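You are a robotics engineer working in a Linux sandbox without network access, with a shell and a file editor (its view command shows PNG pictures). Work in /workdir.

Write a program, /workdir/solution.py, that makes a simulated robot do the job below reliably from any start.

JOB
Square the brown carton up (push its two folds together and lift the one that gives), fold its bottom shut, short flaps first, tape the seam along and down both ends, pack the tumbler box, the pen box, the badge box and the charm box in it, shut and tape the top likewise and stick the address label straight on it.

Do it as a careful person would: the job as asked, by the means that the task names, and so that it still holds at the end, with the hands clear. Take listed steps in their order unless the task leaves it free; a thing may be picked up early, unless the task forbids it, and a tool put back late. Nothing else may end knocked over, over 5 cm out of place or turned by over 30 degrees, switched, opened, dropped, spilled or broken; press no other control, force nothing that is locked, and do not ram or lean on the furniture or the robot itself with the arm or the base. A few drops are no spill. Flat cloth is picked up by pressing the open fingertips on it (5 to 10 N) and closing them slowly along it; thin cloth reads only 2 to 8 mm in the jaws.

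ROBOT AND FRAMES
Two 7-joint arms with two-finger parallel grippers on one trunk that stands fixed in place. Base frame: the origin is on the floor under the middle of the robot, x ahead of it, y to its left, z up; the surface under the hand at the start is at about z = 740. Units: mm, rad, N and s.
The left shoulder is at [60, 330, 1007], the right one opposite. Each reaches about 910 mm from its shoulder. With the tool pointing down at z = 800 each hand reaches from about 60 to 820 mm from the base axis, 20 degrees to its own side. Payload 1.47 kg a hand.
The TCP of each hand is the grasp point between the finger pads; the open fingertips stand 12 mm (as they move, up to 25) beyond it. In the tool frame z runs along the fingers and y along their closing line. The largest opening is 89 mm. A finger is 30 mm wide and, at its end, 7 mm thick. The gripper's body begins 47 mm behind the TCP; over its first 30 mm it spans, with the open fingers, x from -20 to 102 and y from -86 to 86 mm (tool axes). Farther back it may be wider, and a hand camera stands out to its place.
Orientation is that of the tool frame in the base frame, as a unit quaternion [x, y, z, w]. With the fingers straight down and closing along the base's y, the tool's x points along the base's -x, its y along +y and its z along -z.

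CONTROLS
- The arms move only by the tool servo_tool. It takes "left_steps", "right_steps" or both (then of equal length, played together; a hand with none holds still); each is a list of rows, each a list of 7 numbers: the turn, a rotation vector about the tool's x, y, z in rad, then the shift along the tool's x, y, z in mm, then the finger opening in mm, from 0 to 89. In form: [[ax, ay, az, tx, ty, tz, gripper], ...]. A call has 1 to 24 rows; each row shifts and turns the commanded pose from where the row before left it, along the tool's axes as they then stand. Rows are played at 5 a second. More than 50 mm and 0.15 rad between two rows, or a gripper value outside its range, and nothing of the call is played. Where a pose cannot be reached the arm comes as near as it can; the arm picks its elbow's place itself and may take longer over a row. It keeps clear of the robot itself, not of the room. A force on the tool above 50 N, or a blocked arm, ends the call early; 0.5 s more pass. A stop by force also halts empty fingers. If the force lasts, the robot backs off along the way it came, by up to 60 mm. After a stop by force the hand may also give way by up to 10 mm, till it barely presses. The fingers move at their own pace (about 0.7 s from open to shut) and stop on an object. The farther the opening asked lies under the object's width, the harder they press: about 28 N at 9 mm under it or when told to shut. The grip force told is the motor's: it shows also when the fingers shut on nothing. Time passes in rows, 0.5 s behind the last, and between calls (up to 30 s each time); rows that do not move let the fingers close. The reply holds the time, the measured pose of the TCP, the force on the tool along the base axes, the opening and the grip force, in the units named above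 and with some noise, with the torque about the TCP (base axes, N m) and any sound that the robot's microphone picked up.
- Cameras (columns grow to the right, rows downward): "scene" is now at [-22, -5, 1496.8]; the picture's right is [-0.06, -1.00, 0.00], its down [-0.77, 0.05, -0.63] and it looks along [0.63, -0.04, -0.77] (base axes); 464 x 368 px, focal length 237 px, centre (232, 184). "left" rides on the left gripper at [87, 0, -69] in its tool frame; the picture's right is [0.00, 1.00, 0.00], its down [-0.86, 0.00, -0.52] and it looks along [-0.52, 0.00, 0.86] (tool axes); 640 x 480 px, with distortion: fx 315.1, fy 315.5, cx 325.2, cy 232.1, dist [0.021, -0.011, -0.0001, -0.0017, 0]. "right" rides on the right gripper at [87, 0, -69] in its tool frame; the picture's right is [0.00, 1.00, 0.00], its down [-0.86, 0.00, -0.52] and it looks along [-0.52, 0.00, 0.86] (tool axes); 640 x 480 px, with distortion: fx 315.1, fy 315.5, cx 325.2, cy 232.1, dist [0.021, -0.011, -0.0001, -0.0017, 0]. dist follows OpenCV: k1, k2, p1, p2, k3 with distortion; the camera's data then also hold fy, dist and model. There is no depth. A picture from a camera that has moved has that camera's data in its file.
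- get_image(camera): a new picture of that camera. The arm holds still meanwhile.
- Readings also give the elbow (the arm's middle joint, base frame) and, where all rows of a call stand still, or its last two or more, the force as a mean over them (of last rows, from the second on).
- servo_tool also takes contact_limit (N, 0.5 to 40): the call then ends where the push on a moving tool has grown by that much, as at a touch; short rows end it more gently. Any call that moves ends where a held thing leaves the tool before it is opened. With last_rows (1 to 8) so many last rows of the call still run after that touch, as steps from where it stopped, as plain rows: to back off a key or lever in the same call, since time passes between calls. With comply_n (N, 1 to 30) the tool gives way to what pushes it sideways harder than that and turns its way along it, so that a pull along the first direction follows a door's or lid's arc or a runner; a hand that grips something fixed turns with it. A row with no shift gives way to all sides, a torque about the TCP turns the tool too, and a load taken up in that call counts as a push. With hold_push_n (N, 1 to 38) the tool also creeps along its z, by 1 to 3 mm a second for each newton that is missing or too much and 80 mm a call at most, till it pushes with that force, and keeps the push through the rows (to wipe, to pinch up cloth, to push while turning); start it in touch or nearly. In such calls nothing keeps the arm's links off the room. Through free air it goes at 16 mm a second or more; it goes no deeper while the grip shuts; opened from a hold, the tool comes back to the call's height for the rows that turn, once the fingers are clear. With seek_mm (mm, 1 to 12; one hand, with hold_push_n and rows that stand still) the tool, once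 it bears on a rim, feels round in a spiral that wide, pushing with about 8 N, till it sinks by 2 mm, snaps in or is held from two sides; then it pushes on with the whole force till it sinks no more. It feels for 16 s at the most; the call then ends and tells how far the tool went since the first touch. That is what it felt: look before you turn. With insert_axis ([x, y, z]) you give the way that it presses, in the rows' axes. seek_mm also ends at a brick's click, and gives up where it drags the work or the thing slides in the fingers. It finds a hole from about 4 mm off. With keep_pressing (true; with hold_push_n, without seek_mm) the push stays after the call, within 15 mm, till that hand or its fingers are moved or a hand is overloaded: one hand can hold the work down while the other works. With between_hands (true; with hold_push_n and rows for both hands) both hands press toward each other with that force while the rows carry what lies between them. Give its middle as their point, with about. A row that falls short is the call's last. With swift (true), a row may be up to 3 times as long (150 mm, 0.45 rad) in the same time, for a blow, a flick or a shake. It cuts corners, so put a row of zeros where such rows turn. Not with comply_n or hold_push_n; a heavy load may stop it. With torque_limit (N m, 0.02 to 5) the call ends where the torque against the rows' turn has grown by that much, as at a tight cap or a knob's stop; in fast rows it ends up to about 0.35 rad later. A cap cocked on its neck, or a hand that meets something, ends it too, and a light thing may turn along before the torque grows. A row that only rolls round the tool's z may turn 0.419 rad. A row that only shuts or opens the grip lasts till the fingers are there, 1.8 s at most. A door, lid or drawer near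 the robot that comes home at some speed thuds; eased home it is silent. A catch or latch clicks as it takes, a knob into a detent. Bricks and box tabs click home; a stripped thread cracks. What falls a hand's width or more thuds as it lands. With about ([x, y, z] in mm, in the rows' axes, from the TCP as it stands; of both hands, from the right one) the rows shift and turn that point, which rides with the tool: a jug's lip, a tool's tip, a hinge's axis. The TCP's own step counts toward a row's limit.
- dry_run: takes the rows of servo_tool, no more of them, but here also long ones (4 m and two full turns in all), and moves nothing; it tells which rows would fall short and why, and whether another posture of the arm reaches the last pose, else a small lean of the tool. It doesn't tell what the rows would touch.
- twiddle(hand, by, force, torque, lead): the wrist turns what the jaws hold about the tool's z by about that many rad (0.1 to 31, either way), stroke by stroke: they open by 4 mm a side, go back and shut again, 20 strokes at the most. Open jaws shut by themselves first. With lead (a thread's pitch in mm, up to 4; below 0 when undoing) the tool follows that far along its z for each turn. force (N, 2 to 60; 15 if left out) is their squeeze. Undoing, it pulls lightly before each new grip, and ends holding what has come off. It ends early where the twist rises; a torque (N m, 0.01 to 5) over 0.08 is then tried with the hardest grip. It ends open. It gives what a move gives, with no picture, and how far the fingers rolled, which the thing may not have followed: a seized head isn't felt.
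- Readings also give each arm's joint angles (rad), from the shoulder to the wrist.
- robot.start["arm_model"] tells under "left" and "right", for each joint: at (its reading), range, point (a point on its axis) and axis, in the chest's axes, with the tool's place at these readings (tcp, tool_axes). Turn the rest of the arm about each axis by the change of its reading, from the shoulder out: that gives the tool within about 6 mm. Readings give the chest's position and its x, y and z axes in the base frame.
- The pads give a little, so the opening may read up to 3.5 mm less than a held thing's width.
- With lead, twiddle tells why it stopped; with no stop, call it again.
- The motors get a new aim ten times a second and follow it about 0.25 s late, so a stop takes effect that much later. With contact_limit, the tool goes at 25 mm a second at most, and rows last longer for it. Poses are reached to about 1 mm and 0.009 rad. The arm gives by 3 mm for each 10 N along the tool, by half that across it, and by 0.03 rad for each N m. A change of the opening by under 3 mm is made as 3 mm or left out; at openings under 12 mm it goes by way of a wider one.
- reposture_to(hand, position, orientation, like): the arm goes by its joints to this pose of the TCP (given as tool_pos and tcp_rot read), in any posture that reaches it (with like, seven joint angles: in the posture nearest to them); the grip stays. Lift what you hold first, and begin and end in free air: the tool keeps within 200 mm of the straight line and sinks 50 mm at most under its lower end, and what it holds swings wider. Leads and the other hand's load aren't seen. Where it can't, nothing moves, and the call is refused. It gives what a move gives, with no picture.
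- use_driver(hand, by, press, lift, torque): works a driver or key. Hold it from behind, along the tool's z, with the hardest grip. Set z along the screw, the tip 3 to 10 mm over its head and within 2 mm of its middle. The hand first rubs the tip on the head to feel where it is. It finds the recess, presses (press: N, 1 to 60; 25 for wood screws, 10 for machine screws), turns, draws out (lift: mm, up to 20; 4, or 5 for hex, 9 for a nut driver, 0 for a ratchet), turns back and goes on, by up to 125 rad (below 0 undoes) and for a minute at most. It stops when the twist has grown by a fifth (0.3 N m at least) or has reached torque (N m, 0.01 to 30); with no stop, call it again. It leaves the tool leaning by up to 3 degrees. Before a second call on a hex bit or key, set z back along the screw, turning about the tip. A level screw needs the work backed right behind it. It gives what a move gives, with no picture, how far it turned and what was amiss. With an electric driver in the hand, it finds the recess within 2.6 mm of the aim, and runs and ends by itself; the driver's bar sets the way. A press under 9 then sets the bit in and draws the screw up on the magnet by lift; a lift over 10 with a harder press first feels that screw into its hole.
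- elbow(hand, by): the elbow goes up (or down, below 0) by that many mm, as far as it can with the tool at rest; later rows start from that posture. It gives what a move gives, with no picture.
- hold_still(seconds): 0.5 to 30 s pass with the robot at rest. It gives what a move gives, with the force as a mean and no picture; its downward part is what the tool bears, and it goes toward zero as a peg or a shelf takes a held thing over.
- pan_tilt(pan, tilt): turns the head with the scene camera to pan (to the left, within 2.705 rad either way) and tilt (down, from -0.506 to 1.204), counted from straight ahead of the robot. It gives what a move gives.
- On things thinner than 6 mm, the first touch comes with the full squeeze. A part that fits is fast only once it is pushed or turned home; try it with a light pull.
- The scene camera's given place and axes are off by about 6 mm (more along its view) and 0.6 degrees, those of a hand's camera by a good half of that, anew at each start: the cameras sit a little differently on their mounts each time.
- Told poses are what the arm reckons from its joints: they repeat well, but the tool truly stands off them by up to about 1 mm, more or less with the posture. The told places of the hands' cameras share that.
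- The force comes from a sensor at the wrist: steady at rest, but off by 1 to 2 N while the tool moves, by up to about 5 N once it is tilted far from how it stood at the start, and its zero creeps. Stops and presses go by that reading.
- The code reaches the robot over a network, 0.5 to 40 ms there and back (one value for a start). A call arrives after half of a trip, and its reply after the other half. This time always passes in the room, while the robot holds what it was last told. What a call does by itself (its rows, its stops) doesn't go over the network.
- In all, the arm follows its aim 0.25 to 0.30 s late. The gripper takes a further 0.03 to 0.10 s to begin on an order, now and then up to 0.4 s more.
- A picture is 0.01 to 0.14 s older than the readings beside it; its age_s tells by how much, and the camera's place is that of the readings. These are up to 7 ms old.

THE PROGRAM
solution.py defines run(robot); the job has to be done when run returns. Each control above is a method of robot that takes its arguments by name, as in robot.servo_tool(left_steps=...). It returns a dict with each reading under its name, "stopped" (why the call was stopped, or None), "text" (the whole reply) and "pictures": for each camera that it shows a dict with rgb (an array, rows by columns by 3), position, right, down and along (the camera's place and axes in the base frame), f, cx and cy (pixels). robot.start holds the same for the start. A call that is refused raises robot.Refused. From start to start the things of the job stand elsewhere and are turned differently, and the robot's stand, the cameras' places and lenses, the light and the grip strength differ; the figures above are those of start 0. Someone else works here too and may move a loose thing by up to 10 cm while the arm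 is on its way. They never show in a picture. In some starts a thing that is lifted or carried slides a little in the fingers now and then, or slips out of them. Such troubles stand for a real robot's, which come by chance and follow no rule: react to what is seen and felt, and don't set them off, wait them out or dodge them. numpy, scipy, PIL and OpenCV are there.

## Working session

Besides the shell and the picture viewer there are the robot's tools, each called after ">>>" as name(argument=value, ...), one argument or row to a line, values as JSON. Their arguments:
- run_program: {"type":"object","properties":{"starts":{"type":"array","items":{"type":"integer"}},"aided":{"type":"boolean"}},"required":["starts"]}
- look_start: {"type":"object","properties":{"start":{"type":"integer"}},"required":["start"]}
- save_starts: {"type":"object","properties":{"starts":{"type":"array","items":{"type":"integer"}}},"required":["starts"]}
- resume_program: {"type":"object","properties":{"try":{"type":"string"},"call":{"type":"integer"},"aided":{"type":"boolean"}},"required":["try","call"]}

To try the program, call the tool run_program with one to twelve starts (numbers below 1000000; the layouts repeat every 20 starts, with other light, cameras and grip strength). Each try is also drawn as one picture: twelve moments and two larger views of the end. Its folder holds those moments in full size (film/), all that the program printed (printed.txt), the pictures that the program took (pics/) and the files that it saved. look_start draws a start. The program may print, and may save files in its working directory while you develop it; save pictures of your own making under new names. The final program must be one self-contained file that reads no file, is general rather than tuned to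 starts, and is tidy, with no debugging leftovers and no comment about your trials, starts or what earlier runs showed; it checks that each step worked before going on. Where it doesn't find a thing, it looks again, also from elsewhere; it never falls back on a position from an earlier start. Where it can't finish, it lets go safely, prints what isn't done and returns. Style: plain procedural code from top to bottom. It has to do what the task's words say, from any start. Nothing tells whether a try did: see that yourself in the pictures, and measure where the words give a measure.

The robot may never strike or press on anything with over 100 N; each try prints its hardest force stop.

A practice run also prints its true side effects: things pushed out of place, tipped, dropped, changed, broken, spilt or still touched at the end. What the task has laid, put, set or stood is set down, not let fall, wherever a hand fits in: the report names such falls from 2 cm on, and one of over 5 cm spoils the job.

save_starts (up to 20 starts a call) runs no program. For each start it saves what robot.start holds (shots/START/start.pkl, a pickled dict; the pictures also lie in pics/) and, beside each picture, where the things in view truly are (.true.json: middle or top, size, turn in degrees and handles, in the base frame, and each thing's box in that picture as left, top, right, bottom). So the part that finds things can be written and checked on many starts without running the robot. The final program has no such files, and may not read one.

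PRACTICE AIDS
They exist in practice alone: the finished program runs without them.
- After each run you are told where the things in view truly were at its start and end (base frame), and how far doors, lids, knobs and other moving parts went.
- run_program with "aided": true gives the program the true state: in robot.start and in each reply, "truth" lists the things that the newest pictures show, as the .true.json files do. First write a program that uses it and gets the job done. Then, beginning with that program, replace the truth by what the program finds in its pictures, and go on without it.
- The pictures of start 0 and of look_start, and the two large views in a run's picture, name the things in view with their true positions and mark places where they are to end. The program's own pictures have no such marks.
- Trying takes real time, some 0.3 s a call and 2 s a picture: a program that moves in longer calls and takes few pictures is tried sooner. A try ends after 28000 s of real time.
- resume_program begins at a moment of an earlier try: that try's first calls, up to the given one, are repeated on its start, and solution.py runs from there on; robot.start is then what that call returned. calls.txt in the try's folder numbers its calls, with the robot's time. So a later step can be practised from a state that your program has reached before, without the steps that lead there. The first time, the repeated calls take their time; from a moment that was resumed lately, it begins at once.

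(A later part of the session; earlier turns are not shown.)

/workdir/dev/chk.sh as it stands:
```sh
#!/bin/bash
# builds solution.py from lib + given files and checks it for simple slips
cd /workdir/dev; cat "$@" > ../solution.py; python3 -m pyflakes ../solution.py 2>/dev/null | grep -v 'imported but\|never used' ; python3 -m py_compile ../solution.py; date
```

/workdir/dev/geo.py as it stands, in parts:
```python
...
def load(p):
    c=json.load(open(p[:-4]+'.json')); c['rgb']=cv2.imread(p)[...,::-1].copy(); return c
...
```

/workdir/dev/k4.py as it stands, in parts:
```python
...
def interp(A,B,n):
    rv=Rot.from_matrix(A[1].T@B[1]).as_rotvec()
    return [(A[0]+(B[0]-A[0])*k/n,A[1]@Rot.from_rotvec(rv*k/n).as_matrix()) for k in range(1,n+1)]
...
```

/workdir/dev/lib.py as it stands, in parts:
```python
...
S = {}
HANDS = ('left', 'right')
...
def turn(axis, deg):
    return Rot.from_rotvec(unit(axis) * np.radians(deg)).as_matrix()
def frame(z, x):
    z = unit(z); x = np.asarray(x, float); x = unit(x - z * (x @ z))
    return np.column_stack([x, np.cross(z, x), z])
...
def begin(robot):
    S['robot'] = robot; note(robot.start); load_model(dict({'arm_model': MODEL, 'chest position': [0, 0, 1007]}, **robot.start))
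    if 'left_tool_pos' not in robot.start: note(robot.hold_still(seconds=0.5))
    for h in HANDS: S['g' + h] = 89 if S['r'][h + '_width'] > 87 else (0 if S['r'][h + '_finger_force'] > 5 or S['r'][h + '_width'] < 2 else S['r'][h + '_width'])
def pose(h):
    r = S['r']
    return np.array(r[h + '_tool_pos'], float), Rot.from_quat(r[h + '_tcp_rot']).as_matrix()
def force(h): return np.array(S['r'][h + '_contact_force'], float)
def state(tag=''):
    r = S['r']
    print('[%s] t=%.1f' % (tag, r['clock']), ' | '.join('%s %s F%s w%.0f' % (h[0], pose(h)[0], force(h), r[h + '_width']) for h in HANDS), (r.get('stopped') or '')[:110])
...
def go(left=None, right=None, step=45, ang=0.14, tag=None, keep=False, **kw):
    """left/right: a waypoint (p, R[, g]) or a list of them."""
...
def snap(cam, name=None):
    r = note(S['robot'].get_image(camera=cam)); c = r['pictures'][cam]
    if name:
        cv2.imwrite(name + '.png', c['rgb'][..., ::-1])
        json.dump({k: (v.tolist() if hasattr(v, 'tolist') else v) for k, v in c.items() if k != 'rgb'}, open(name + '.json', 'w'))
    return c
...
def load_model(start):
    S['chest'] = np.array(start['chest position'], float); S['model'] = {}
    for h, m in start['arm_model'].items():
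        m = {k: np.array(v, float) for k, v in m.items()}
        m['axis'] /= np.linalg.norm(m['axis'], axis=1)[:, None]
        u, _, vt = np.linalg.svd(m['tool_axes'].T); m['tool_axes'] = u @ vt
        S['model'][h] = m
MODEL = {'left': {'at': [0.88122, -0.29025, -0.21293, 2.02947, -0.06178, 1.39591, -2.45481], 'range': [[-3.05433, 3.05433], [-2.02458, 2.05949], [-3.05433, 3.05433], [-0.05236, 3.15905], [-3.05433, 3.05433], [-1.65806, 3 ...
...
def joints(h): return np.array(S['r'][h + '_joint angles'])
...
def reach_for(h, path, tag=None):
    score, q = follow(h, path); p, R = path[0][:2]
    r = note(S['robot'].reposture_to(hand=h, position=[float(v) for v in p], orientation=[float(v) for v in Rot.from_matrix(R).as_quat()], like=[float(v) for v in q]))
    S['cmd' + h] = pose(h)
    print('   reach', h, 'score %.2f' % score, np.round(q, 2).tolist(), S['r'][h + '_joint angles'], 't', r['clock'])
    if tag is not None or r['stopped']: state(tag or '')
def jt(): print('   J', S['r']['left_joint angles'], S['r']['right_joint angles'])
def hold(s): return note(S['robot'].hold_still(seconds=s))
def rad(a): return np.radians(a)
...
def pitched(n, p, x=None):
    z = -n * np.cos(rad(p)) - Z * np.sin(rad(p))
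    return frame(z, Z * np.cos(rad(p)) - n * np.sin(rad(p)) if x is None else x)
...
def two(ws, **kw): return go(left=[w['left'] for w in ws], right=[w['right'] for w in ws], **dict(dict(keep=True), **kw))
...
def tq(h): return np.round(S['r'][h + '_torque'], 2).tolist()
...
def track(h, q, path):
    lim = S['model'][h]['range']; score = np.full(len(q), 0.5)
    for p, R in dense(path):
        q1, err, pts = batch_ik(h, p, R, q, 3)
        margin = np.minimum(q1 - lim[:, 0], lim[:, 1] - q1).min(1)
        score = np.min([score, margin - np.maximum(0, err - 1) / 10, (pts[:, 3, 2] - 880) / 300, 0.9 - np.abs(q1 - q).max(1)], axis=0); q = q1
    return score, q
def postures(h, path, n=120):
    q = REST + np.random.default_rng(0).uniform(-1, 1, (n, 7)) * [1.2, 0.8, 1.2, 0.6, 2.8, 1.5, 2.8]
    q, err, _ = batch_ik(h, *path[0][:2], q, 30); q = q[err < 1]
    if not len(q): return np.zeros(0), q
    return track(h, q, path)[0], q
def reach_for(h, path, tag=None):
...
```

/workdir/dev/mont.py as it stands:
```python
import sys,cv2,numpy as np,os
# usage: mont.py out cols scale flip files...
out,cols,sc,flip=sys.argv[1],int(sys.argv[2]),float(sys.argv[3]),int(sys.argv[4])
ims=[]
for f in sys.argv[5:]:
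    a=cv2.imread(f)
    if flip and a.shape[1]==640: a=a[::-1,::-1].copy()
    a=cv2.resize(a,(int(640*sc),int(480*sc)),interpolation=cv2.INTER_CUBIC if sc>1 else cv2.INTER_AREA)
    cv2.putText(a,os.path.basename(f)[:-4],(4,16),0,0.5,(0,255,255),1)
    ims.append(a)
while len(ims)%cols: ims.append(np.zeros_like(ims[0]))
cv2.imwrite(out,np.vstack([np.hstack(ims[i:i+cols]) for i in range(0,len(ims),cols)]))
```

View /workdir/tmp/a.png

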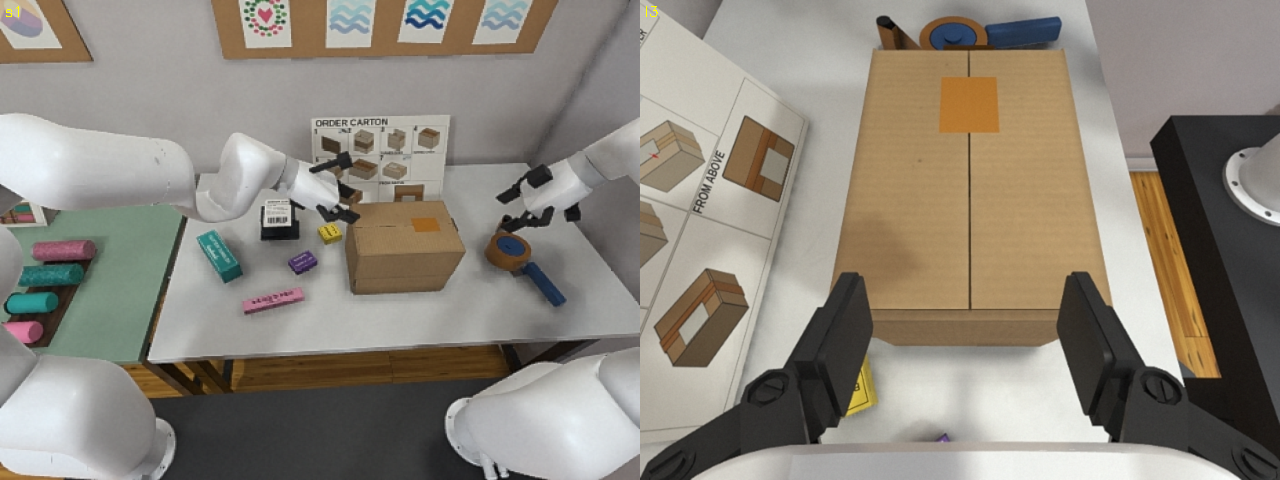

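```bash
cd /workdir/dev; cat >> lib.py <<'EOF'
def squeeze_pose(c, az, side, roll, pitch, half, g=45):
    e = turn(Z, az) @ X; up = turn(e, roll) @ Z
    R = frame(-side * e * np.cos(rad(pitch)) - up * np.sin(rad(pitch)), up)
    return c + side * e * half - 22.5 * R[:, 2] + 12 * np.sign(pitch) * (up - R[:, 0]), R, g
def flip_path(c0, az0, c1, az1, side, way, mid, azm, half=115, p0=35, p1=35):
    P = lambda c, az, roll, pitch: squeeze_pose(np.asarray(c, float), az, side, way * roll, pitch, half)
    return [P(c0, az0, 180, -p0), P(c0 + 50 * Z, az0, 180, -p0), P(mid, azm, 180, -p0)] + [P(mid, azm, r, np.interp(r, [0, 40, 140, 180], [p1, 20, -20, -p0])) for r in range(170, -1, -10)] + [P(c1 + 80 * Z, az1, 0, p1), P(c1, az1, 0, p1)]
EOF
cat > k9.py <<'EOF'
exec(open('lib.py').read())
load_model({'arm_model': MODEL, 'chest position': [0, 0, 1007]})
for c in ((505, -230), (545, -230), (470, -230)):
  for mid, azm in (((470, -150, 955), 95), ((470, -220, 955), 100), ((500, -100, 955), 90), ((430, -150, 955), 95)):
    for way in (1, -1):
        out = []
        for h, side in (('left', 1), ('right', -1)):
            s, q = postures(h, flip_path(np.r_[c, 856.], 120, np.r_[c, 812.], 120, side, way, mid, azm), 200)
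            i = np.argmax(s) if len(s) else None
            out.append('%.2f n=%d %s' % (s[i], (s > 0.15).sum(), np.round(q[i], 1).tolist()) if len(s) else 'none')
        print(c, mid, azm, way, *out)
EOF
time python3 k9.py
```

```text
(505, -230) (470, -150, 955) 95 1 0.50 n=42 [-1.4, -0.4, 2.2, 2.2, 2.4, 0.5, 0.9] 0.50 n=113 [2.4, -1.0, -2.4, 1.3, 0.2, 1.7, 0.9]
(505, -230) (470, -150, 955) 95 -1 0.35 n=1 [-0.5, 0.9, 1.3, 2.2, -2.5, 0.4, -1.6] -7.75 n=0 [0.2, 1.9, -2.2, 1.3, 2.9, 2.9, 0.9]
(505, -230) (470, -220, 955) 100 1 0.50 n=51 [1.4, 0.3, -0.5, 2.2, 2.5, 0.4, 0.7] 0.50 n=114 [2.4, -1.0, -2.4, 1.3, 0.2, 1.7, 0.9]
(505, -230) (470, -220, 955) 100 -1 0.50 n=6 [-0.5, 0.9, 1.3, 2.2, -2.5, 0.4, -1.6] -6.30 n=0 [-0.0, 0.9, -0.5, 1.2, 0.9, 2.0, 0.5]
(505, -230) (500, -100, 955) 90 1 0.50 n=47 [1.4, 0.3, -0.5, 2.2, 2.5, 0.4, 0.7] 0.50 n=111 [2.4, -1.0, -2.4, 1.3, 0.2, 1.7, 0.9]
(505, -230) (500, -100, 955) 90 -1 0.32 n=2 [-0.6, 1.1, 1.3, 2.2, -2.4, 0.5, -1.8] -10.53 n=0 [0.2, 1.9, -2.2, 1.3, 2.9, 2.9, 0.9]
(505, -230) (430, -150, 955) 95 1 0.50 n=48 [1.5, 0.3, -0.7, 2.2, 2.4, 0.4, 0.7] 0.50 n=109 [-0.6, 0.9, 0.4, 1.3, 0.4, 1.7, 0.8]
(505, -230) (430, -150, 955) 95 -1 0.43 n=2 [-0.5, 0.9, 1.3, 2.2, -2.5, 0.4, -1.6] -6.32 n=0 [0.1, 1.0, -0.9, 1.2, 1.1, 2.1, 0.4]
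(545, -230) (470, -150, 955) 95 1 0.50 n=53 [1.1, 0.3, -0.3, 2.1, 2.4, 0.3, 0.7] 0.43 n=110 [0.1, 1.3, -1.1, 0.8, 1.5, 2.3, 0.5]
(545, -230) (470, -150, 955) 95 -1 0.22 n=3 [0.8, 0.5, -0.2, 2.3, -0.7, -0.7, -2.8] -9.27 n=0 [-0.1, 1.1, -0.5, 0.9, 1.0, 2.1, 0.6]
(545, -230) (470, -220, 955) 100 1 0.50 n=58 [1.1, 0.3, -0.3, 2.1, 2.4, 0.3, 0.7] 0.50 n=110 [2.5, -1.1, -2.5, 0.9, 0.1, 1.8, 1.0]
(545, -230) (470, -220, 955) 100 -1 0.30 n=5 [0.9, 0.5, -0.3, 2.3, -0.7, -0.7, -2.7] -9.27 n=0 [-0.2, 1.1, -0.2, 0.9, 0.7, 2.0, 0.7]
(545, -230) (500, -100, 955) 90 1 0.50 n=56 [1.1, 0.3, -0.3, 2.1, 2.4, 0.3, 0.7] 0.48 n=110 [-0.5, 1.1, 0.3, 0.9, 0.4, 1.9, 0.8]
(545, -230) (500, -100, 955) 90 -1 0.10 n=0 [0.8, 0.5, -0.2, 2.3, -0.7, -0.7, -2.8] -10.53 n=0 [0.1, 1.7, -2.1, 0.9, 2.8, 2.7, 0.8]
(545, -230) (430, -150, 955) 95 1 0.50 n=57 [1.1, 0.3, -0.3, 2.1, 2.4, 0.3, 0.7] 0.45 n=107 [-0.5, 1.1, 0.3, 0.9, 0.4, 1.9, 0.8]
(545, -230) (430, -150, 955) 95 -1 0.43 n=3 [-0.5, 1.1, 1.3, 2.1, -2.3, 0.4, -1.9] -9.28 n=0 [2.4, -1.3, -2.1, 0.9, -0.2, 1.8, 1.1]
(470, -230) (470, -150, 955) 95 1 0.50 n=40 [-1.3, -0.3, 2.2, 2.3, 2.5, 0.4, 0.7] 0.50 n=110 [2.3, -0.9, -2.4, 1.5, 0.2, 1.6, 0.9]
(470, -230) (470, -150, 955) 95 -1 0.27 n=2 [-0.6, 1.0, 1.4, 2.3, -2.4, 0.5, -1.7] -7.75 n=0 [0.2, 2.0, -2.2, 1.5, 3.0, 3.0, 0.9]
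(470, -230) (470, -220, 955) 100 1 0.50 n=44 [-1.3, -0.3, 2.2, 2.3, 2.5, 0.4, 0.7] 0.50 n=110 [2.3, -0.9, -2.4, 1.5, 0.2, 1.6, 0.9]
(470, -230) (470, -220, 955) 100 -1 0.41 n=4 [-0.6, 1.0, 1.4, 2.3, -2.4, 0.5, -1.7] -5.52 n=0 [0.2, 2.0, -2.2, 1.5, 3.0, 3.0, 0.9]
(470, -230) (500, -100, 955) 90 1 0.50 n=43 [-1.3, -0.3, 2.2, 2.3, 2.5, 0.4, 0.7] 0.50 n=104 [2.3, -0.9, -2.4, 1.5, 0.2, 1.6, 0.9]
(470, -230) (500, -100, 955) 90 -1 0.29 n=3 [-0.6, 1.1, 1.4, 2.3, -2.4, 0.5, -1.7] -10.53 n=0 [0.2, 2.0, -2.2, 1.5, 3.0, 3.0, 0.9]
(470, -230) (430, -150, 955) 95 1 0.49 n=37 [-0.9, -0.8, 1.8, 2.4, 2.4, 0.7, 1.2] 0.50 n=109 [-0.6, 0.7, 0.4, 1.5, 0.4, 1.7, 0.7]
(470, -230) (430, -150, 955) 95 -1 0.34 n=2 [-0.6, 1.0, 1.4, 2.3, -2.4, 0.5, -1.7] -5.89 n=0 [0.4, 1.6, -1.8, 1.4, 1.8, 2.7, 0.2]
real	0m10.721s
user	0m10.255s
sys	0m0.126s
```

```bash
cd /workdir/dev; cat > e21.py <<'EOF'
def run(robot):
    begin(robot); state('begin')
    c0 = np.array([485.7, -241, 856.]); c1 = np.array([505, -230, 812.]); mid = np.array([470, -220, 955.])
    SIDE = dict(left=1, right=-1)
    P = lambda c, az, roll, pitch, half: {h: squeeze_pose(c, az, SIDE[h], roll, pitch, half) for h in HANDS}
    F = {h: flip_path(c0, 90, c1, 120, SIDE[h], 1, mid, 100) for h in HANDS}
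    go(left=(pose('left')[0] + [0, 60, 40], None, 45), right=(pose('right')[0] + [0, 0, 80], None, 45))
    for h in HANDS: reach_for(h, [P(c0 + 110 * Z, 90, 180, -35, 220)[h]] + F[h])
    go(**P(c0, 90, 180, -35, 140), tag='near'); snap('scene', 's0'); snap('left', 'l0')
    for half in (127, 124, 121, 118, 115):
        two([P(c0, 90, 180, -35, half)], step=4, tag='half %d' % half)
    W = [{h: F[h][i] for h in HANDS} for i in range(len(F['left']))]
    two(W[1:3], step=20, ang=0.08, tag='lifted'); snap('scene', 's1')
    for i in range(3, 21, 3):
        two(W[i:i + 3], step=20, ang=0.09, tag='roll %d' % i); snap('scene', 's%d' % (10 + i))
    two(W[21:22], step=20, ang=0.08, tag='over'); jt()
    for dz in (15, 8, 4, 0, -3):
        two([P(c1 + dz * Z, 120, 0, 35, 115)], step=15, tag='down %d' % dz)
    snap('scene', 's40')
    two([P(c1 - 3 * Z, 120, 0, 35, 126)], step=3, tag='let go')
    two([P(c1 + 10 * Z, 120, 0, 35, 170)], step=20, tag='away'); snap('scene', 's41'); snap('left', 'l1'); snap('right', 'r1')
EOF
./chk.sh lib.py e21.py
```

```text
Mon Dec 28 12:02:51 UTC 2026
```

>>> resume_program(
  try="021_start0",
  call=181,
)

```text
start 0: the program ran to its end; ended at 310 s after 37 calls; force stops 0; side effects: none; picture: runs/026_start0/film.png
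truly, at the start (base frame, mm): brown carton middle [440.0, -160.0, 742.0], turned -90.0 degrees; tumbler box middle [538.0, 242.0, 768.0], turned -148.0 degrees; brown carton inside top [395.0, -160.0, 828.0], turned -90.0 degrees; pen box middle [388.0, 87.0, 752.0], turned -77.0 degrees; badge box middle [618.0, -77.0, 755.0], turned 21.0 degrees; charm box middle [511.0, 8.0, 752.0], turned 122.0 degrees; address label middle [650.0, 75.0, 830.0], turned -90.0 degrees; brown carton back bottom flap middle [346.0, -330.0, 752.0], turned to 0.0 degrees (shut 90.0, open 0.0); brown carton back wall middle [440.0, -330.0, 752.0], turned to 178.0 degrees (shut 90.0, open 0.0); brown carton front bottom flap middle [346.0, -160.0, 742.0], turned to 0.0 degrees (shut 90.0, open 0.0); brown carton left bottom flap middle [350.0, -125.0, 749.0], turned to 0.0 degrees (shut 90.0, open 0.0); brown carton left wall middle [440.0, -125.0, 749.0], turned to 2.0 degrees (shut 90.0, open 0.0); brown carton back top flap middle [534.0, -330.0, 752.0], turned to 0.0 degrees (shut 90.0, open 0.0); brown carton front top flap middle [534.0, -160.0, 742.0], turned to 0.0 degrees (shut 90.0, open 0.0); brown carton left top flap middle [530.0, -125.0, 749.0], turned to 0.0 degrees (shut 90.0, open 0.0); label block middle [650.0, 75.0, 785.0], turned -90.0 degrees
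truly, at the end (base frame, mm): brown carton middle [579.0, -187.0, 792.0], turned -60.0 degrees; badge box middle [618.0, -77.0, 755.0], turned 21.0 degrees; charm box middle [511.0, 8.0, 752.0], turned 122.0 degrees; address label middle [650.0, 75.0, 830.0], turned -90.0 degrees; brown carton left wall middle [443.0, -125.0, 792.0], turned to 90.0 degrees (shut 90.0, open 0.0); brown carton left top flap middle [443.0, -125.0, 882.0], turned to -0.0 degrees (shut 90.0, open 0.0); brown carton right wall middle [564.0, -336.0, 792.0], turned to 90.0 degrees (shut 90.0, open 0.0); brown carton right top flap middle [564.0, -336.0, 882.0], turned to -0.0 degrees (shut 90.0, open 0.0); brown carton right bottom flap middle [543.0, -299.0, 746.0], turned to 89.9 degrees (shut 90.0, open 0.0); brown carton back wall middle [428.0, -273.0, 792.0], turned to 90.0 degrees (shut 90.0, open 0.0); brown carton front top flap middle [579.0, -187.0, 886.0], turned to -0.3 degrees (shut 90.0, open 0.0); brown carton back top flap middle [429.0, -273.0, 886.0], turned to 1.3 degrees (shut 90.0, open 0.0); brown carton front bottom flap middle [542.0, -209.0, 742.0], turned to 90.2 degrees (shut 90.0, open 0.0); blue tape gun middle [475.0, -591.0, 769.0], turned 10.0 degrees; leaflet middle [829.0, -245.0, 873.0], turned -90.0 degrees; label block middle [650.0, 75.0, 785.0], turned -90.0 degrees
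truly, parts that move: brown carton back bottom flap turns from 90 (shut) to 0 (open) degrees: 0 at the start, 0 to 90.3 on the way, 90.2 at the end; brown carton back wall turns from 90 (shut) to 0 (open) degrees: 178 at the start, 90 to 178 on the way, 90 at the end; brown carton front bottom flap turns from 90 (shut) to 0 (open) degrees: 0 at the start, 0 to 90.3 on the way, 90.2 at the end; brown carton left bottom flap turns from 90 (shut) to 0 (open) degrees: 0 at the start, 0 to 90 on the way, 89.9 at the end; brown carton left wall turns from 90 (shut) to 0 (open) degrees: 2 at the start, 2 to 90 on the way, 90 at the end; brown carton back top flap turns from 90 (shut) to 0 (open) degrees: 0 at the start, 0 to 1.3 on the way, 1.3 at the end; brown carton front top flap turns from 90 (shut) to 0 (open) degrees: 0 at the start, -0.3 to 1.3 on the way, -0.3 at the end; brown carton left top flap turns from 90 (shut) to 0 (open) degrees: 0 at the start, 0 to 0 on the way, -0 at the end
] w45 
[half 127] t=282.0 l [484.7 -89.1 871.5] F[-0.3 -0.2 -0.1] w45 | r [ 485.3 -393.1  870.6] F[-0.2 -0.4 -0.5] w45 
[half 124] t=282.8 l [485.5 -89.8 871.7] F[-0.6  3.3  0.6] w45 | r [ 485.5 -392.6  870.6] F[-0.1 -3.9 -0.8] w45 
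[half 121] t=283.5 l [486.4 -90.2 871.8] F[-0.8  7.3  1.2] w45 | r [ 485.3 -392.6  870.8] F[ 0.4 -7.5 -1. ] w45 
[half 118] t=284.3 l [487.9 -90.4 871.6] F[-1.4 11.4  1.9] w46 | r [ 485.3 -392.4  871.8] F[  0.5 -11.8  -0.9] w46 
[half 115] t=285.0 l [488.5 -90.6 871.5] F[-2.5 15.8  3.2] w46 | r [ 485.8 -392.2  872.1] F[  1.  -15.4  -1.2] w46 
[lifted] t=287.0 l [446.9 -71.8 967.3] F[-4.5 15.8 -1. ] w46 | r [ 495.8 -369.3  970.9] F[  3.8 -16.7  -0.8] w46 
[roll 3] t=289.4 l [441.6 -72.8 960.4] F[-3.  14.9 -1.1] w46 | r [ 490.7 -369.8  964.6] F[  2.4 -16.1  -0.4] w46 
[roll 6] t=291.8 l [442.5 -74.1 954.3] F[-2.7 15.  -0.5] w46 | r [ 490.2 -368.1  957.7] F[  2.2 -16.2  -0.9] w46 
[roll 9] t=294.2 l [446.5 -76.3 952. ] F[-3.2 14.7 -0.3] w46 | r [ 494.6 -365.2  954.6] F[  3.3 -15.9  -1.3] w46 
[roll 12] t=296.6 l [452.  -72.7 955.2] F[-2.3 14.4 -0.6] w46 | r [ 499.1 -366.3  956.6] F[  2.3 -15.2  -1.4] w46 
[roll 15] t=299.0 l [452.2 -70.9 962.2] F[-2.9 15.4 -0.4] w46 | r [ 499.9 -367.6  963.3] F[  3.1 -16.5  -1.4] w46 
[roll 18] t=301.4 l [447.1 -71.9 968.3] F[-3.1 15.3 -1. ] w46 | r [ 494.7 -369.4  970.5] F[  2.9 -16.   -1. ] w46 
[over] t=303.2 l [431.4 -99.2 902.3] F[-8.8 14.7 -1. ] w47 | r [ 577.1 -362.6  907.7] F[  9.1 -15.   -0.8] w46 
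   J [1.152, 0.18, -0.267, 2.194, 2.395, 0.227, -2.463] [-0.346, 0.806, 0.0, 1.194, 0.593, 1.892, -2.452]
[down 15] t=304.8 l [431.4 -98.7 837.9] F[-7.6 13.1 -0.7] w46 | r [ 577.6 -361.9  843.9] F[  7.7 -14.   -0.5] w46 
[down 8] t=305.5 l [430.9 -98.7 830.2] F[-8.3 12.9 -0.1] w46 | r [ 577.5 -361.9  836.8] F[  8.1 -13.9  -0.3] w46 
[down 4] t=306.3 l [ 432.1 -100.3  829.9] F[-9.3 14.1  4.1] w46 | r [ 578.  -363.8  832.2] F[  9.1 -15.5  -0.5] w46 
[down 0] t=307.0 l [ 432.2 -100.8  829.5] F[-9.7 15.2  9.6] w47 | r [ 578.2 -363.9  831. ] F[  9.3 -16.3   3. ] w46 
[down -3] t=307.8 l [ 432.3 -101.   827.6] F[-9.2 15.2 10.8] w47 | r [ 578.7 -363.6  830.6] F[  8.6 -15.8   8.2] w47 
[let go] t=309.1 l [428.7 -98.8 824.2] F[-0.5  0.1  0.8] w45 | r [ 579.6 -361.4  823.7] F[ 0.5 -1.3  0. ] w45 stopped in row 4 (left hand): the held thing left the tool; the commanded pose is now the measured one
[away] t=310.3 l [407.3 -61.3 837. ] F[-0.3 -0.2  0.3] w45 | r [ 603.2 -399.3  836.3] F[ 0.3 -0.3 -0.4] w45
```

```bash
cd /workdir/runs/026_start0; python3 ../../dev/mont.py ../../tmp/a.png 3 0.7 0 s0.png s1.png s16.png s19.png s22.png s28.png s41.png l1.png r1.png
```

```text
(no output)
```

View /workdir/tmp/a.png

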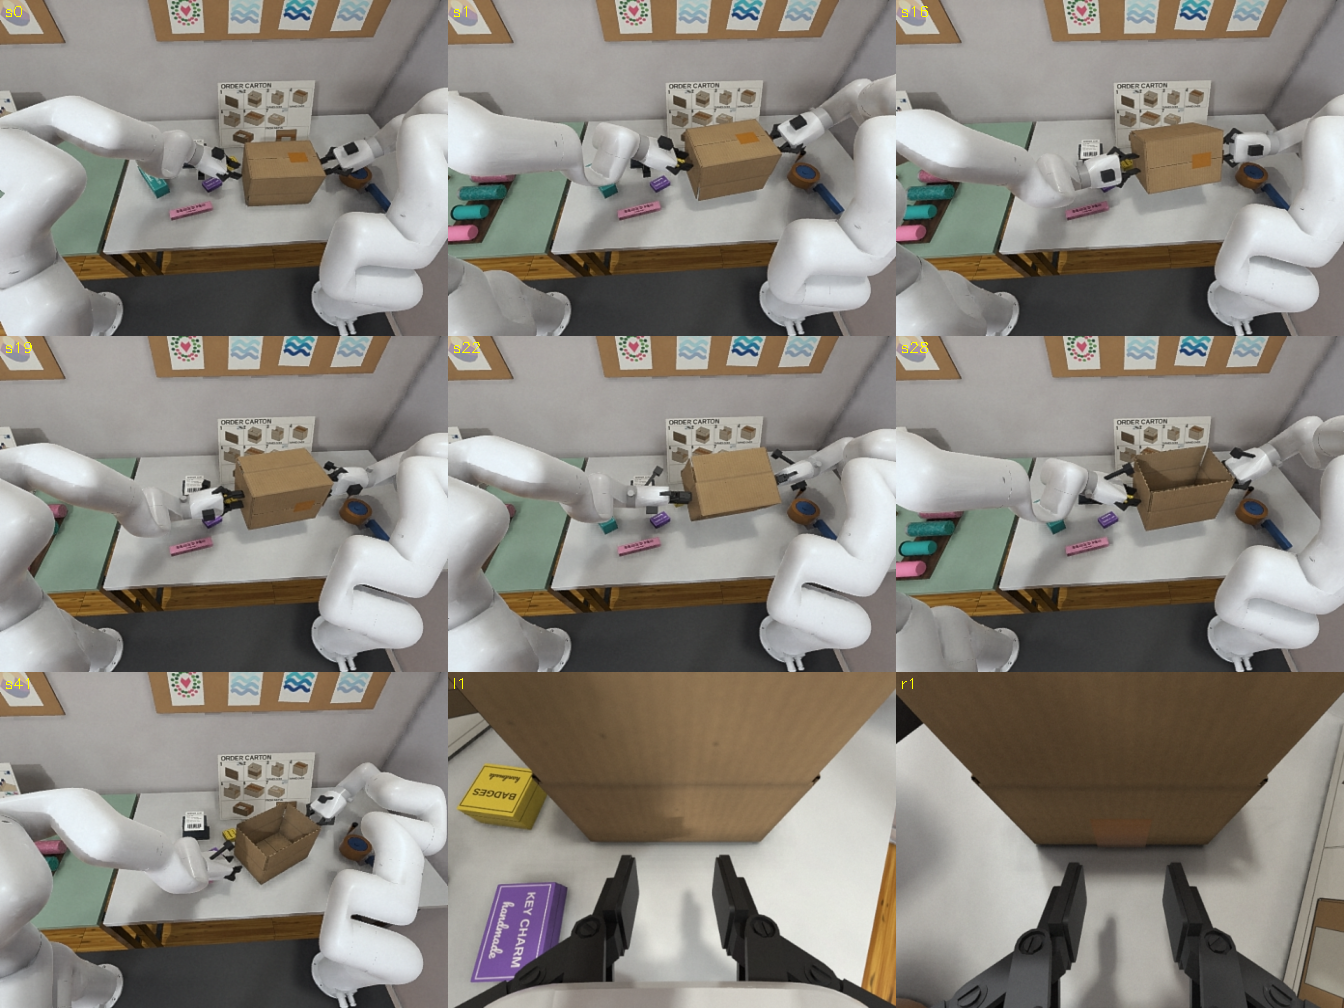

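```bash
cd /workdir/dev; tail -1 ../runs/026_start0/calls.txt; python3 - <<'EOF'
import json
for t in json.load(open('/workdir/shots/0/pics/000_scene.true.json')): 
    if 'box' in t['name'] or 'label' in t['name']: print(t)
EOF
cat >> lib.py <<'EOF'
def down_pose(tip, az, g, lean=0):
    """Fingertips' middle at tip, camera toward az, wrist leaning toward the camera."""
    d = turn(Z, az) @ X; R = frame(-Z * np.cos(rad(lean)) - d * np.sin(rad(lean)), d)
    return np.asarray(tip, float) - 21.5 * R[:, 2], R, g
def set_down(h, pose_at, z0, z1, g):
    hold(0.5); f0 = force(h)[2]
    for z in np.arange(z0, z1, -2.5):
        go(**{h: pose_at(z, 0)}, keep=True)
        if force(h)[2] - f0 > 2.5 + max(0, -f0): break
    print('   set', z, 'f0 %.1f' % f0, force(h))
    go(**{h: pose_at(z + 1, g)}, keep=True); go(**{h: pose_at(z + 1, g)}, keep=True)
EOF
cat > e22.py <<'EOF'
def run(robot):
    begin(robot); state('begin')
    c = np.array([503.5, -230, 0]); e = turn(Z, 120) @ X; f = np.cross(e, Z)
    go(left=(pose('left')[0] + 60 * e + 170 * Z, None), right=(pose('right')[0] - 40 * e + 170 * Z, None))
    def move(h, a, az0, b, az1, w, zg, zb, high, lean=0, name=''):
        A = lambda z, g: down_pose([a[0], a[1], z], az0, g, lean); B = lambda z, g: down_pose([b[0], b[1], z], az1, g, lean)
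        path = [A(high, 89), A(zg, 89), A(high, 0), B(high, 0), B(zb, 0)]
        if track(h, joints(h)[None], [pose(h)] + path)[0][0] < 0.15: reach_for(h, path)
        go(**{h: [A(high, min(89, w + 24)), A(zg + 60, min(89, w + 24))]}); go(**{h: A(zg, min(89, w + 24))}, step=25, keep=True)
        go(**{h: A(zg, w - 5)}, keep=True); print(name, S['r'][h + '_width'], S['r'][h + '_finger_force'])
        S['g' + h] = w - 5
        A2 = lambda z, g: A(z, w - 5); B2 = lambda z, g: B(z, g or w - 5)
        go(**{h: [A2(zg + 20, 0), A2(high, 0), B2(high, 0)]}, keep=True, step=35, tag='carried'); snap(h, name + '0')
        go(**{h: B2(zb + 15, 0)}, keep=True, step=25, tag='in'); snap(h, name + '1')
        set_down(h, B2, zb + 5, zb - 10, w + 8)
        go(**{h: B(high, w + 8)}, step=25, tag='out'); snap(h, name + '2')
    move('left', (538, 242), 32, (470, 130), 103 - 180, 56, 765, 765, 900, name='a')
    go(left=(pose('left')[0] + [-50, 250, 50], None))
    move('right', (470, 130), 103, c - 35 * e, 120, 56, 765, 772, 975, name='t')
    P = lambda ff, z: down_pose(c - 35 * e + ff * f + z * Z, 120, 0)
    go(right=P(39, 900)); go(right=P(39, 775), step=25, tag='beside')
    for ff in (30, 20, 10, 0, -10, -18): go(right=P(ff, 775), keep=True, step=8, tag='push %d' % ff)
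    go(right=[P(-10, 775), P(0, 975)], step=25); snap('right', 'p')
    move('right', (388, 87), 103, c - 35 * e + 12 * f, 120, 32, 746, 753, 975, name='p')
    move('right', (618, -77), 21, c + 76 * e, -60, 56, 751, 758, 975, 11, name='b')
    move('right', (511, 8), 122 - 180, c + 76 * e, -60, 48, 747, 784, 975, 11, name='c')
    snap('scene', 's')
EOF
./chk.sh lib.py e22.py
```

```text
218 310.4 s get_image
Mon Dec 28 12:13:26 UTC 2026Traceback (most recent call last):
  File "<stdin>", line 3, in <module>
TypeError: string indices must be integers, not 'str'
```

```bash
cd /workdir/dev; python3 - <<'EOF'
import json
d=json.load(open('/workdir/shots/0/pics/000_scene.true.json')); print(list(d))
for k in d:
    if isinstance(d[k], list):
        for t in d[k]:
            if isinstance(t, dict) and ('box' in t['name'] or 'label' in t['name'] or 'gun' in t['name'] or 'leaf' in t['name']): print(t)
EOF
```

```text
['time_s', 'things']
{'name': 'tumbler box', 'centre': [538.0, 242.0, 768.0], 'size': [160.0, 56.0, 56.0], 'yaw': -148.0, 'tilt': 0, 'foot_top_z': [740.0, 796.0], 'box': [142, 176, 176, 218]}
{'name': 'pen box', 'centre': [388.0, 87.0, 752.0], 'size': [155.0, 32.0, 24.0], 'yaw': -77.0, 'tilt': 0, 'foot_top_z': [740.0, 764.0], 'box': [175, 220, 221, 242]}
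{'name': 'badge box', 'centre': [618.0, -77.0, 755.0], 'size': [56.0, 56.0, 30.0], 'yaw': 21.0, 'tilt': 0, 'foot_top_z': [740.0, 770.0], 'box': [230, 171, 248, 188]}
{'name': 'charm box', 'centre': [511.0, 8.0, 752.0], 'size': [70.0, 48.0, 24.0], 'yaw': 122.0, 'tilt': 0, 'foot_top_z': [740.0, 764.0], 'box': [209, 192, 230, 211]}
{'name': 'address label', 'centre': [650.0, 75.0, 830.0], 'size': [76.0, 114.0, 0.0], 'yaw': -90.0, 'tilt': 0, 'foot_top_z': [829.0, 831.0], 'box': [191, 153, 211, 174]}
{'name': 'label block', 'centre': [650.0, 75.0, 785.0], 'size': [120.0, 80.0, 90.0], 'yaw': -90.0, 'tilt': 0, 'foot_top_z': [740.0, 830.0], 'box': [189, 157, 217, 185]}
```

>>> resume_program(
  try="026_start0",
  call=218,
)

```text
start 0: the program ran to its end; ended at 435 s after 95 calls; force stops 2, the hardest at 68 N; side effects: none; picture: runs/027_start0/film.png
truly, at the start (base frame, mm): brown carton middle [440.0, -160.0, 742.0], turned -90.0 degrees; tumbler box middle [538.0, 242.0, 768.0], turned -148.0 degrees; brown carton inside top [395.0, -160.0, 828.0], turned -90.0 degrees; pen box middle [388.0, 87.0, 752.0], turned -77.0 degrees; badge box middle [618.0, -77.0, 755.0], turned 21.0 degrees; charm box middle [511.0, 8.0, 752.0], turned 122.0 degrees; address label middle [650.0, 75.0, 830.0], turned -90.0 degrees; brown carton back bottom flap middle [346.0, -330.0, 752.0], turned to 0.0 degrees (shut 90.0, open 0.0); brown carton back wall middle [440.0, -330.0, 752.0], turned to 178.0 degrees (shut 90.0, open 0.0); brown carton front bottom flap middle [346.0, -160.0, 742.0], turned to 0.0 degrees (shut 90.0, open 0.0); brown carton left bottom flap middle [350.0, -125.0, 749.0], turned to 0.0 degrees (shut 90.0, open 0.0); brown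 carton left wall middle [440.0, -125.0, 749.0], turned to 2.0 degrees (shut 90.0, open 0.0); brown carton back top flap middle [534.0, -330.0, 752.0], turned to 0.0 degrees (shut 90.0, open 0.0); brown carton front top flap middle [534.0, -160.0, 742.0], turned to 0.0 degrees (shut 90.0, open 0.0); brown carton left top flap middle [530.0, -125.0, 749.0], turned to 0.0 degrees (shut 90.0, open 0.0); label block middle [650.0, 75.0, 785.0], turned -90.0 degrees
truly, at the end (base frame, mm): brown carton middle [260.0, -59.0, 792.0], turned 51.0 degrees; tumbler box middle [537.0, 243.0, 768.0], turned -148.0 degrees; brown carton inside top [328.0, -114.0, 748.0], turned 51.0 degrees; pen box middle [523.0, -242.0, 752.0], turned -60.0 degrees; badge box middle [647.0, -60.0, 755.0], turned 17.0 degrees; charm box middle [459.0, -158.0, 765.0], turned 128.0 degrees; address label middle [650.0, 75.0, 830.0], turned -90.0 degrees; brown carton back top flap middle [394.0, -169.0, 886.0], turned to 1.0 degrees (shut 90.0, open 0.0); brown carton right top flap middle [405.0, -19.0, 882.0], turned to -1.0 degrees (shut 90.0, open 0.0); brown carton back wall middle [394.0, -170.0, 792.0], turned to 89.8 degrees (shut 90.0, open 0.0); brown carton left top flap middle [250.0, -209.0, 882.0], turned to 0.1 degrees (shut 90.0, open 0.0); brown carton front top flap middle [260.0, -59.0, 886.0], turned to -0.5 degrees (shut 90.0, open 0.0); brown carton right wall middle [405.0, -20.0, 792.0], turned to 90.2 degrees (shut 90.0, open 0.0); brown carton back bottom flap middle [361.0, -142.0, 742.0], turned to 90.0 degrees (shut 90.0, open 0.0); brown carton right bottom flap middle [377.0, -53.0, 745.0], turned to 89.8 degrees (shut 90.0, open 0.0); brown carton left wall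 middle [250.0, -209.0, 792.0], turned to 90.2 degrees (shut 90.0, open 0.0)
truly, parts that move: brown carton back bottom flap turns from 90 (shut) to 0 (open) degrees: 0 at the start, 0 to 90.3 on the way, 90 at the end; brown carton back wall turns from 90 (shut) to 0 (open) degrees: 178 at the start, 89.8 to 178 on the way, 89.8 at the end; brown carton front bottom flap turns from 90 (shut) to 0 (open) degrees: 0 at the start, 0 to 90.3 on the way, 90 at the end; brown carton left bottom flap turns from 90 (shut) to 0 (open) degrees: 0 at the start, 0 to 90 on the way, 89.8 at the end; brown carton left wall turns from 90 (shut) to 0 (open) degrees: 2 at the start, 2 to 90.2 on the way, 90.2 at the end; brown carton back top flap turns from 90 (shut) to 0 (open) degrees: 0 at the start, -0.8 to 1.3 on the way, 1 at the end; brown carton front top flap turns from 90 (shut) to 0 (open) degrees: 0 at the start, -0.5 to 0 on the way, -0.5 at the end; brown carton left top flap turns from 90 (shut) to 0 (open) degrees: 0 at the start, 0 to 0.1 on the way, 0.1 at the end
9.8 971.2] F[-0.4 -0.4  0.2] w64 | r [ 547.3 -245.7  796.1] F[ 0.2 -0.2 -0.6] w0 
[push 20] t=362.6 l [420.9 379.8 971.2] F[-0.2 -0.2  0.1] w64 | r [ 538.9 -251.   795.8] F[ 0.1 -0.3 -0.7] w0 
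[push 10] t=363.5 l [420.9 379.8 971.2] F[-0.2 -0.3  0.1] w64 | r [ 529.6 -255.3  796.5] F[-0.3 -0.2 -0.8] w0 
[push 0] t=364.5 l [420.9 379.8 971.2] F[-0.2 -0.1  0.2] w64 | r [ 521.2 -260.6  796.2] F[ 0.  -0.1 -0.7] w0 
[push -10] t=365.4 l [420.9 379.8 971.3] F[-0.3 -0.3  0.1] w64 | r [ 512.4 -265.7  795.8] F[-0.2 -0.2 -0.8] w0 
[push -18] t=366.2 l [420.9 379.8 971.2] F[-0.2 -0.3  0.1] w64 | r [ 505.2 -269.9  796.5] F[-0.3 -0.1 -0.8] w0 
p 31.6 12.0
[carried] t=378.8 l [420.9 379.9 971.2] F[-0.2 -0.1 -0.1] w64 | r [ 531.9 -253.1  997.5] F[-0.3  0.4 -0.8] w32 
   short right [ 9.2  9.3 50.1] 6.3 [0.106, 0.234, 0.031, 2.145, 0.143, 0.766, -2.086] 83]
stops so far: 2, the hardest at 68 N
stopped in row 9 (right hand): the force on the tool passed its limit at 68 N (the readings are from after the stop); the commanded pose is now the measured one
[in] t=381.2 l [421.4 381.1 971.9] F[-0.4  0.2  0.7] w64 | r [ 540.6 -245.   839.6] F[ 0.8  0.6 -1.6] w32 stopped in row 9 (right hand): the force on the tool passed its limit at 68 N (the readings are from after the
   set 758.0 f0 -0.8 [-0.9 -0.4  3. ]
[out] t=388.4 l [421.  379.6 971.1] F[-0.3 -0.3  0.1] w64 | r [ 530.3 -255.2  995.3] F[ 0.  -0.2 -0.2] w40 
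b 54.0 3.4
   short right [ 154.3   93.3 -149.7] 81.3 [0.461, 0.796, -0.059, 1.204, 0.052, 1.335, 0.026] 83]
stops so far: 2, the hardest at 68 N
stopped in row 3 (right hand): the held thing left the tool; the commanded pose is now the measured one
[carried] t=401.3 l [421.  379.6 971.1] F[-0.2  0.1 -0.1] w64 | r [621.9 -74.4 846.4] F[ 0.   0.  -0.1] w50 stopped in row 3 (right hand): the held thing left the tool; the commanded pose is now the measured one
[in] t=404.2 l [421.  379.5 971.1] F[ 0.   0.  -0.1] w64 | r [ 467.8 -168.   794.5] F[ 0.1  0.1 -0.5] w50 
   set 750.5 f0 -0.1 [-0.1  0.   0. ]
[out] t=413.8 l [421.  379.6 971.1] F[0. 0. 0.] w64 | r [ 467.1 -167.6  995.5] F[-0.2  0.1 -0.4] w64 
c 47.6 12.2
[carried] t=422.6 l [421.1 379.5 971.1] F[-0.2 -0.1  0.1] w64 | r [ 467.6 -167.9  996. ] F[ 0.1  0.2 -0.6] w48 
[in] t=424.9 l [421.  379.6 971.1] F[-0.4 -0.1  0.1] w64 | r [ 466.8 -167.9  819.7] F[ 0.   0.  -0.5] w47 
   set 776.5 f0 -0.4 [-3.1 -0.5  8.1]
[out] t=434.7 l [421.  379.5 971.1] F[-0.2 -0.3  0. ] w64 | r [ 466.5 -169.3  996.2] F[ 0.   0.2 -0.3] w56
```

```bash
cd /workdir/runs/027_start0; head -22 printed.txt | cut -c1-220; python3 ../../dev/mont.py ../../tmp/a.png 3 0.6 0 a0.png a1.png t0.png t1.png p.png p0.png
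```

```text
[begin] t=310.5 l [407.  -60.7 837.5] F[-0.2 -0.4  0.1] w45 | r [ 601.7 -398.8  837.2] F[ 0.  -0.2 -0.5] w45 
   short left [ 11.1 -20.4 -68.6] 0.8 [1.225, -0.157, -0.356, 2.454, 2.423, 0.159, -2.58] 83]
   short right [-12.1  18.8 -91.8] 0.6 [-0.445, 1.272, 0.14, 0.367, 0.541, 2.227, -2.267] 83]
   reach left score 0.50 [0.6, 0.1, -0.4, 2.1, 0.1, 1.0, 0.7] [0.6, 0.1, -0.4, 2.1, 0.1, 1.0, 0.7] t 316.6
a 55.7 12.3
   short left [ 67.2 112.2 -12.2] 108.9 [0.548, 0.124, -0.377, 2.073, 0.056, 0.955, 0.698] 83]
stopped in row 5 (left hand): the held thing left the tool; the commanded pose is now the measured one
[carried] t=321.5 l [537.2 242.2 909.3] F[-0.2 -0.4 -0.5] w51 | r [ 609.6 -414.4  915.4] F[ 0.1 -0.2 -0.5] w45 stopped in row 5 (left hand): the held thing left the tool; the commanded pose is now the measured one
[in] t=324.9 l [470.6 129.3 800.9] F[-0.4  0.   0.3] w51 | r [ 609.6 -414.4  915.3] F[ 0.1 -0.3 -0.6] w45 
   set 757.5 f0 0.3 [-0.4 -0.3  0.1]
[out] t=333.8 l [469.7 130.7 921.8] F[-0.4 -0.3  0.2] w64 | r [ 609.6 -414.4  915.4] F[ 0.1 -0.4 -0.6] w45 
   reach right score 0.50 [0.8, 0.5, 0.1, 1.3, -0.1, 1.4, -0.9] [0.8, 0.5, 0.1, 1.3, -0.1, 1.4, -0.9] t 338.8
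t 50.7 0.1
[carried] t=348.0 l [420.9 379.8 971.2] F[-0.2 -0.4  0.1] w64 | r [ 520.6 -259.3  996.9] F[ 0.1 -0.3 -0.1] w51 
   short right [ 0.9  0.6 46.2] 1.2 [0.229, 0.145, -0.086, 2.215, 0.045, 0.78, -1.979] 83]
stops so far: 1, the hardest at 50 N
stopped in row 8 (right hand): the force on the tool passed its limit at 50 N (the readings are from after the stop); the commanded pose is now the measured one
[in] t=350.1 l [421.  379.9 971.2] F[-0.3  0.   0. ] w64 | r [ 521.9 -259.7  854.7] F[0.3 0.  0. ] w51 stopped in row 8 (right hand): the force on the tool passed its limit at 50 N (the readings are from after the
   set 777.0 f0 -0.4 [-0.4  0.3 26.6]
   short right [ -5.7   4.2 -17.7] 1.9 [0.241, -0.028, -0.065, 2.037, -0.037, 1.141, -1.901] 83]
stops so far: 1, the hardest at 50 N
[out] t=357.1 l [420.9 379.8 971.2] F[-0.2 -0.1 -0.2] w64 | r [ 515.3 -256.1  978.8] F[-0.1 -0.2 -0.2] w64 
```

View /workdir/runs/027_start0/film.png

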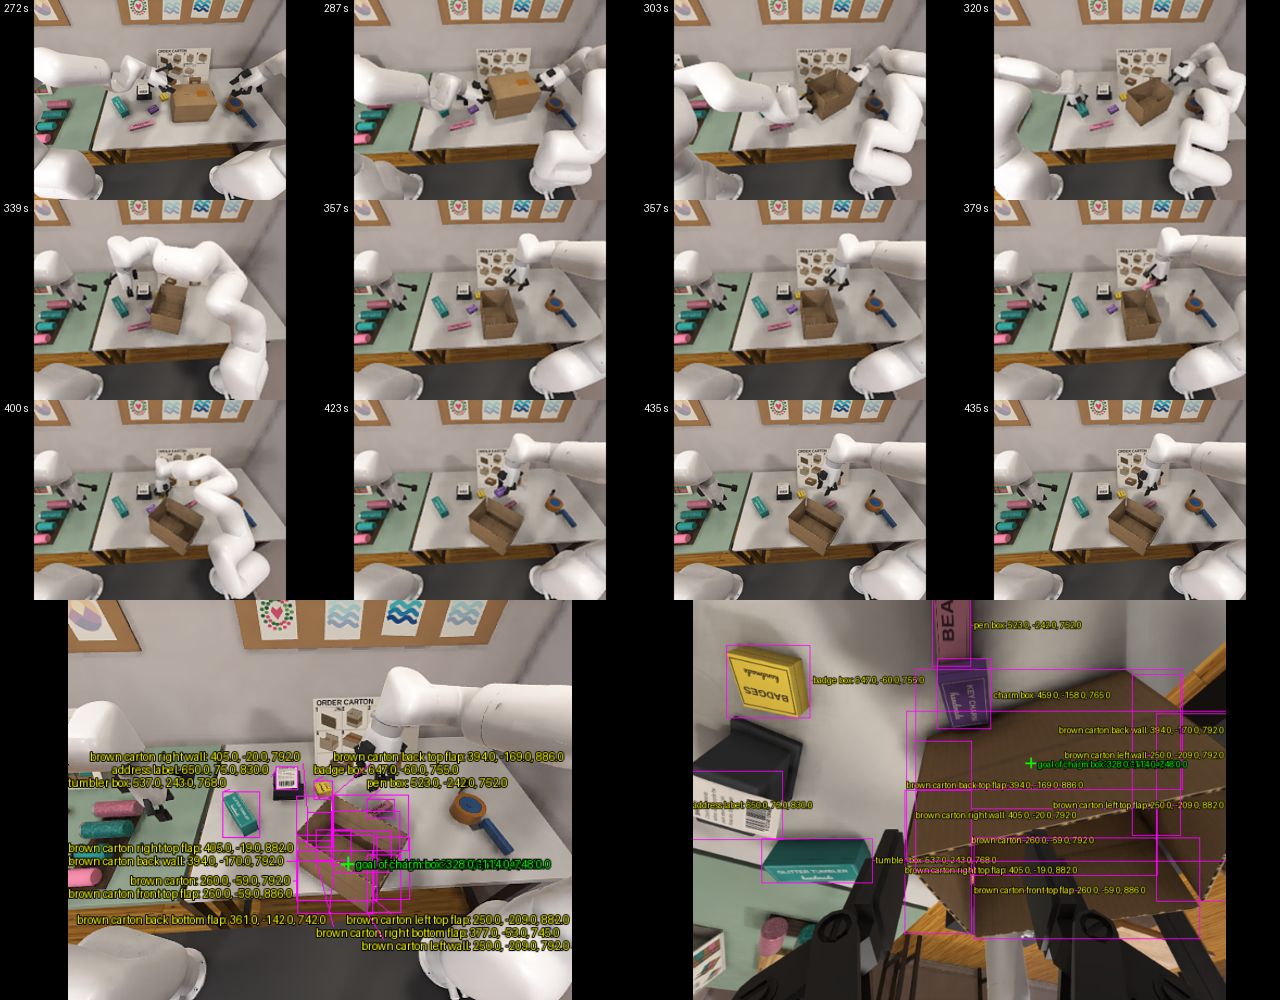

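```bash
cd /workdir/dev; cat > e22.py <<'EOF'
def run(robot):
    begin(robot); state('begin')
    c = np.array([503.5, -230, 0]); e = turn(Z, 120) @ X; f = np.cross(e, Z)
    go(left=(pose('left')[0] + 30 * e + 200 * Z, pitched(e, 60)), right=(pose('right')[0] + 30 * e * 0 - 60 * X + 200 * Z, pitched(-e, 60)), tag='up')
    def move(h, a, az0, b, az1, w, zg, zb, high, lean=0, name=''):
        A = lambda z, g: down_pose([a[0], a[1], z], az0, g, lean); B = lambda z, g: down_pose([b[0], b[1], z], az1, g, lean)
        path = [A(980, 89), A(zg, 89), A(high, 0), B(high, 0), B(zb, 0)]
        if track(h, joints(h)[None], [pose(h)] + path)[0][0] < 0.15: reach_for(h, [A(1020, 89)] + path)
        go(**{h: [A(980, min(89, w + 24)), A(zg + 60, min(89, w + 24))]}); go(**{h: A(zg, min(89, w + 24))}, step=25, keep=True)
        go(**{h: A(zg, w - 9)}, keep=True); hold(0.5); print(name, S['r'][h + '_width'], S['r'][h + '_finger_force'], force(h))
        A2 = lambda z, g: A(z, w - 9); B2 = lambda z, g: B(z, g or w - 9)
        r = go(**{h: A2(zg + 20, 0)}, keep=True, step=7); hold(0.5); print('   lifted', S['r'][h + '_width'], S['r'][h + '_finger_force'], force(h), tq(h))
        if r['stopped']: raise SystemExit
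        r = go(**{h: [A2(high, 0), B2(high, 0)]}, keep=True, step=35); snap(h, name + '0')
        if r['stopped']: raise SystemExit
        r = go(**{h: B2(zb + 15, 0)}, keep=True, step=20); snap(h, name + '1'); print('   in', force(h))
        if r['stopped']: raise SystemExit
        set_down(h, B2, zb + 5, zb - 10, w + 8)
        go(**{h: B(980, w + 8)}, step=25); snap(h, name + '2')
    move('left', (538, 242), 32, (470, 130), 103 - 180, 56, 765, 765, 900, name='a')
    go(left=(pose('left')[0] + [-50, 250, 50], None))
    move('right', (470, 130), 103, c - 35 * e, 120, 56, 765, 772, 975, name='t')
    P = lambda ff, z: down_pose(c - 35 * e + ff * f + z * Z, 120, 0)
    go(right=P(39, 900)); go(right=P(39, 775), step=25); print(force('right'))
    for ff in (30, 20, 10, 0, -10, -18): go(right=P(ff, 775), keep=True, step=8); print('push', ff, force('right'))
    go(right=[P(-10, 775), P(0, 975)], step=25); snap('right', 'p')
EOF
./chk.sh lib.py e22.py
```

```text
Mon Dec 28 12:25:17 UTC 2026
```

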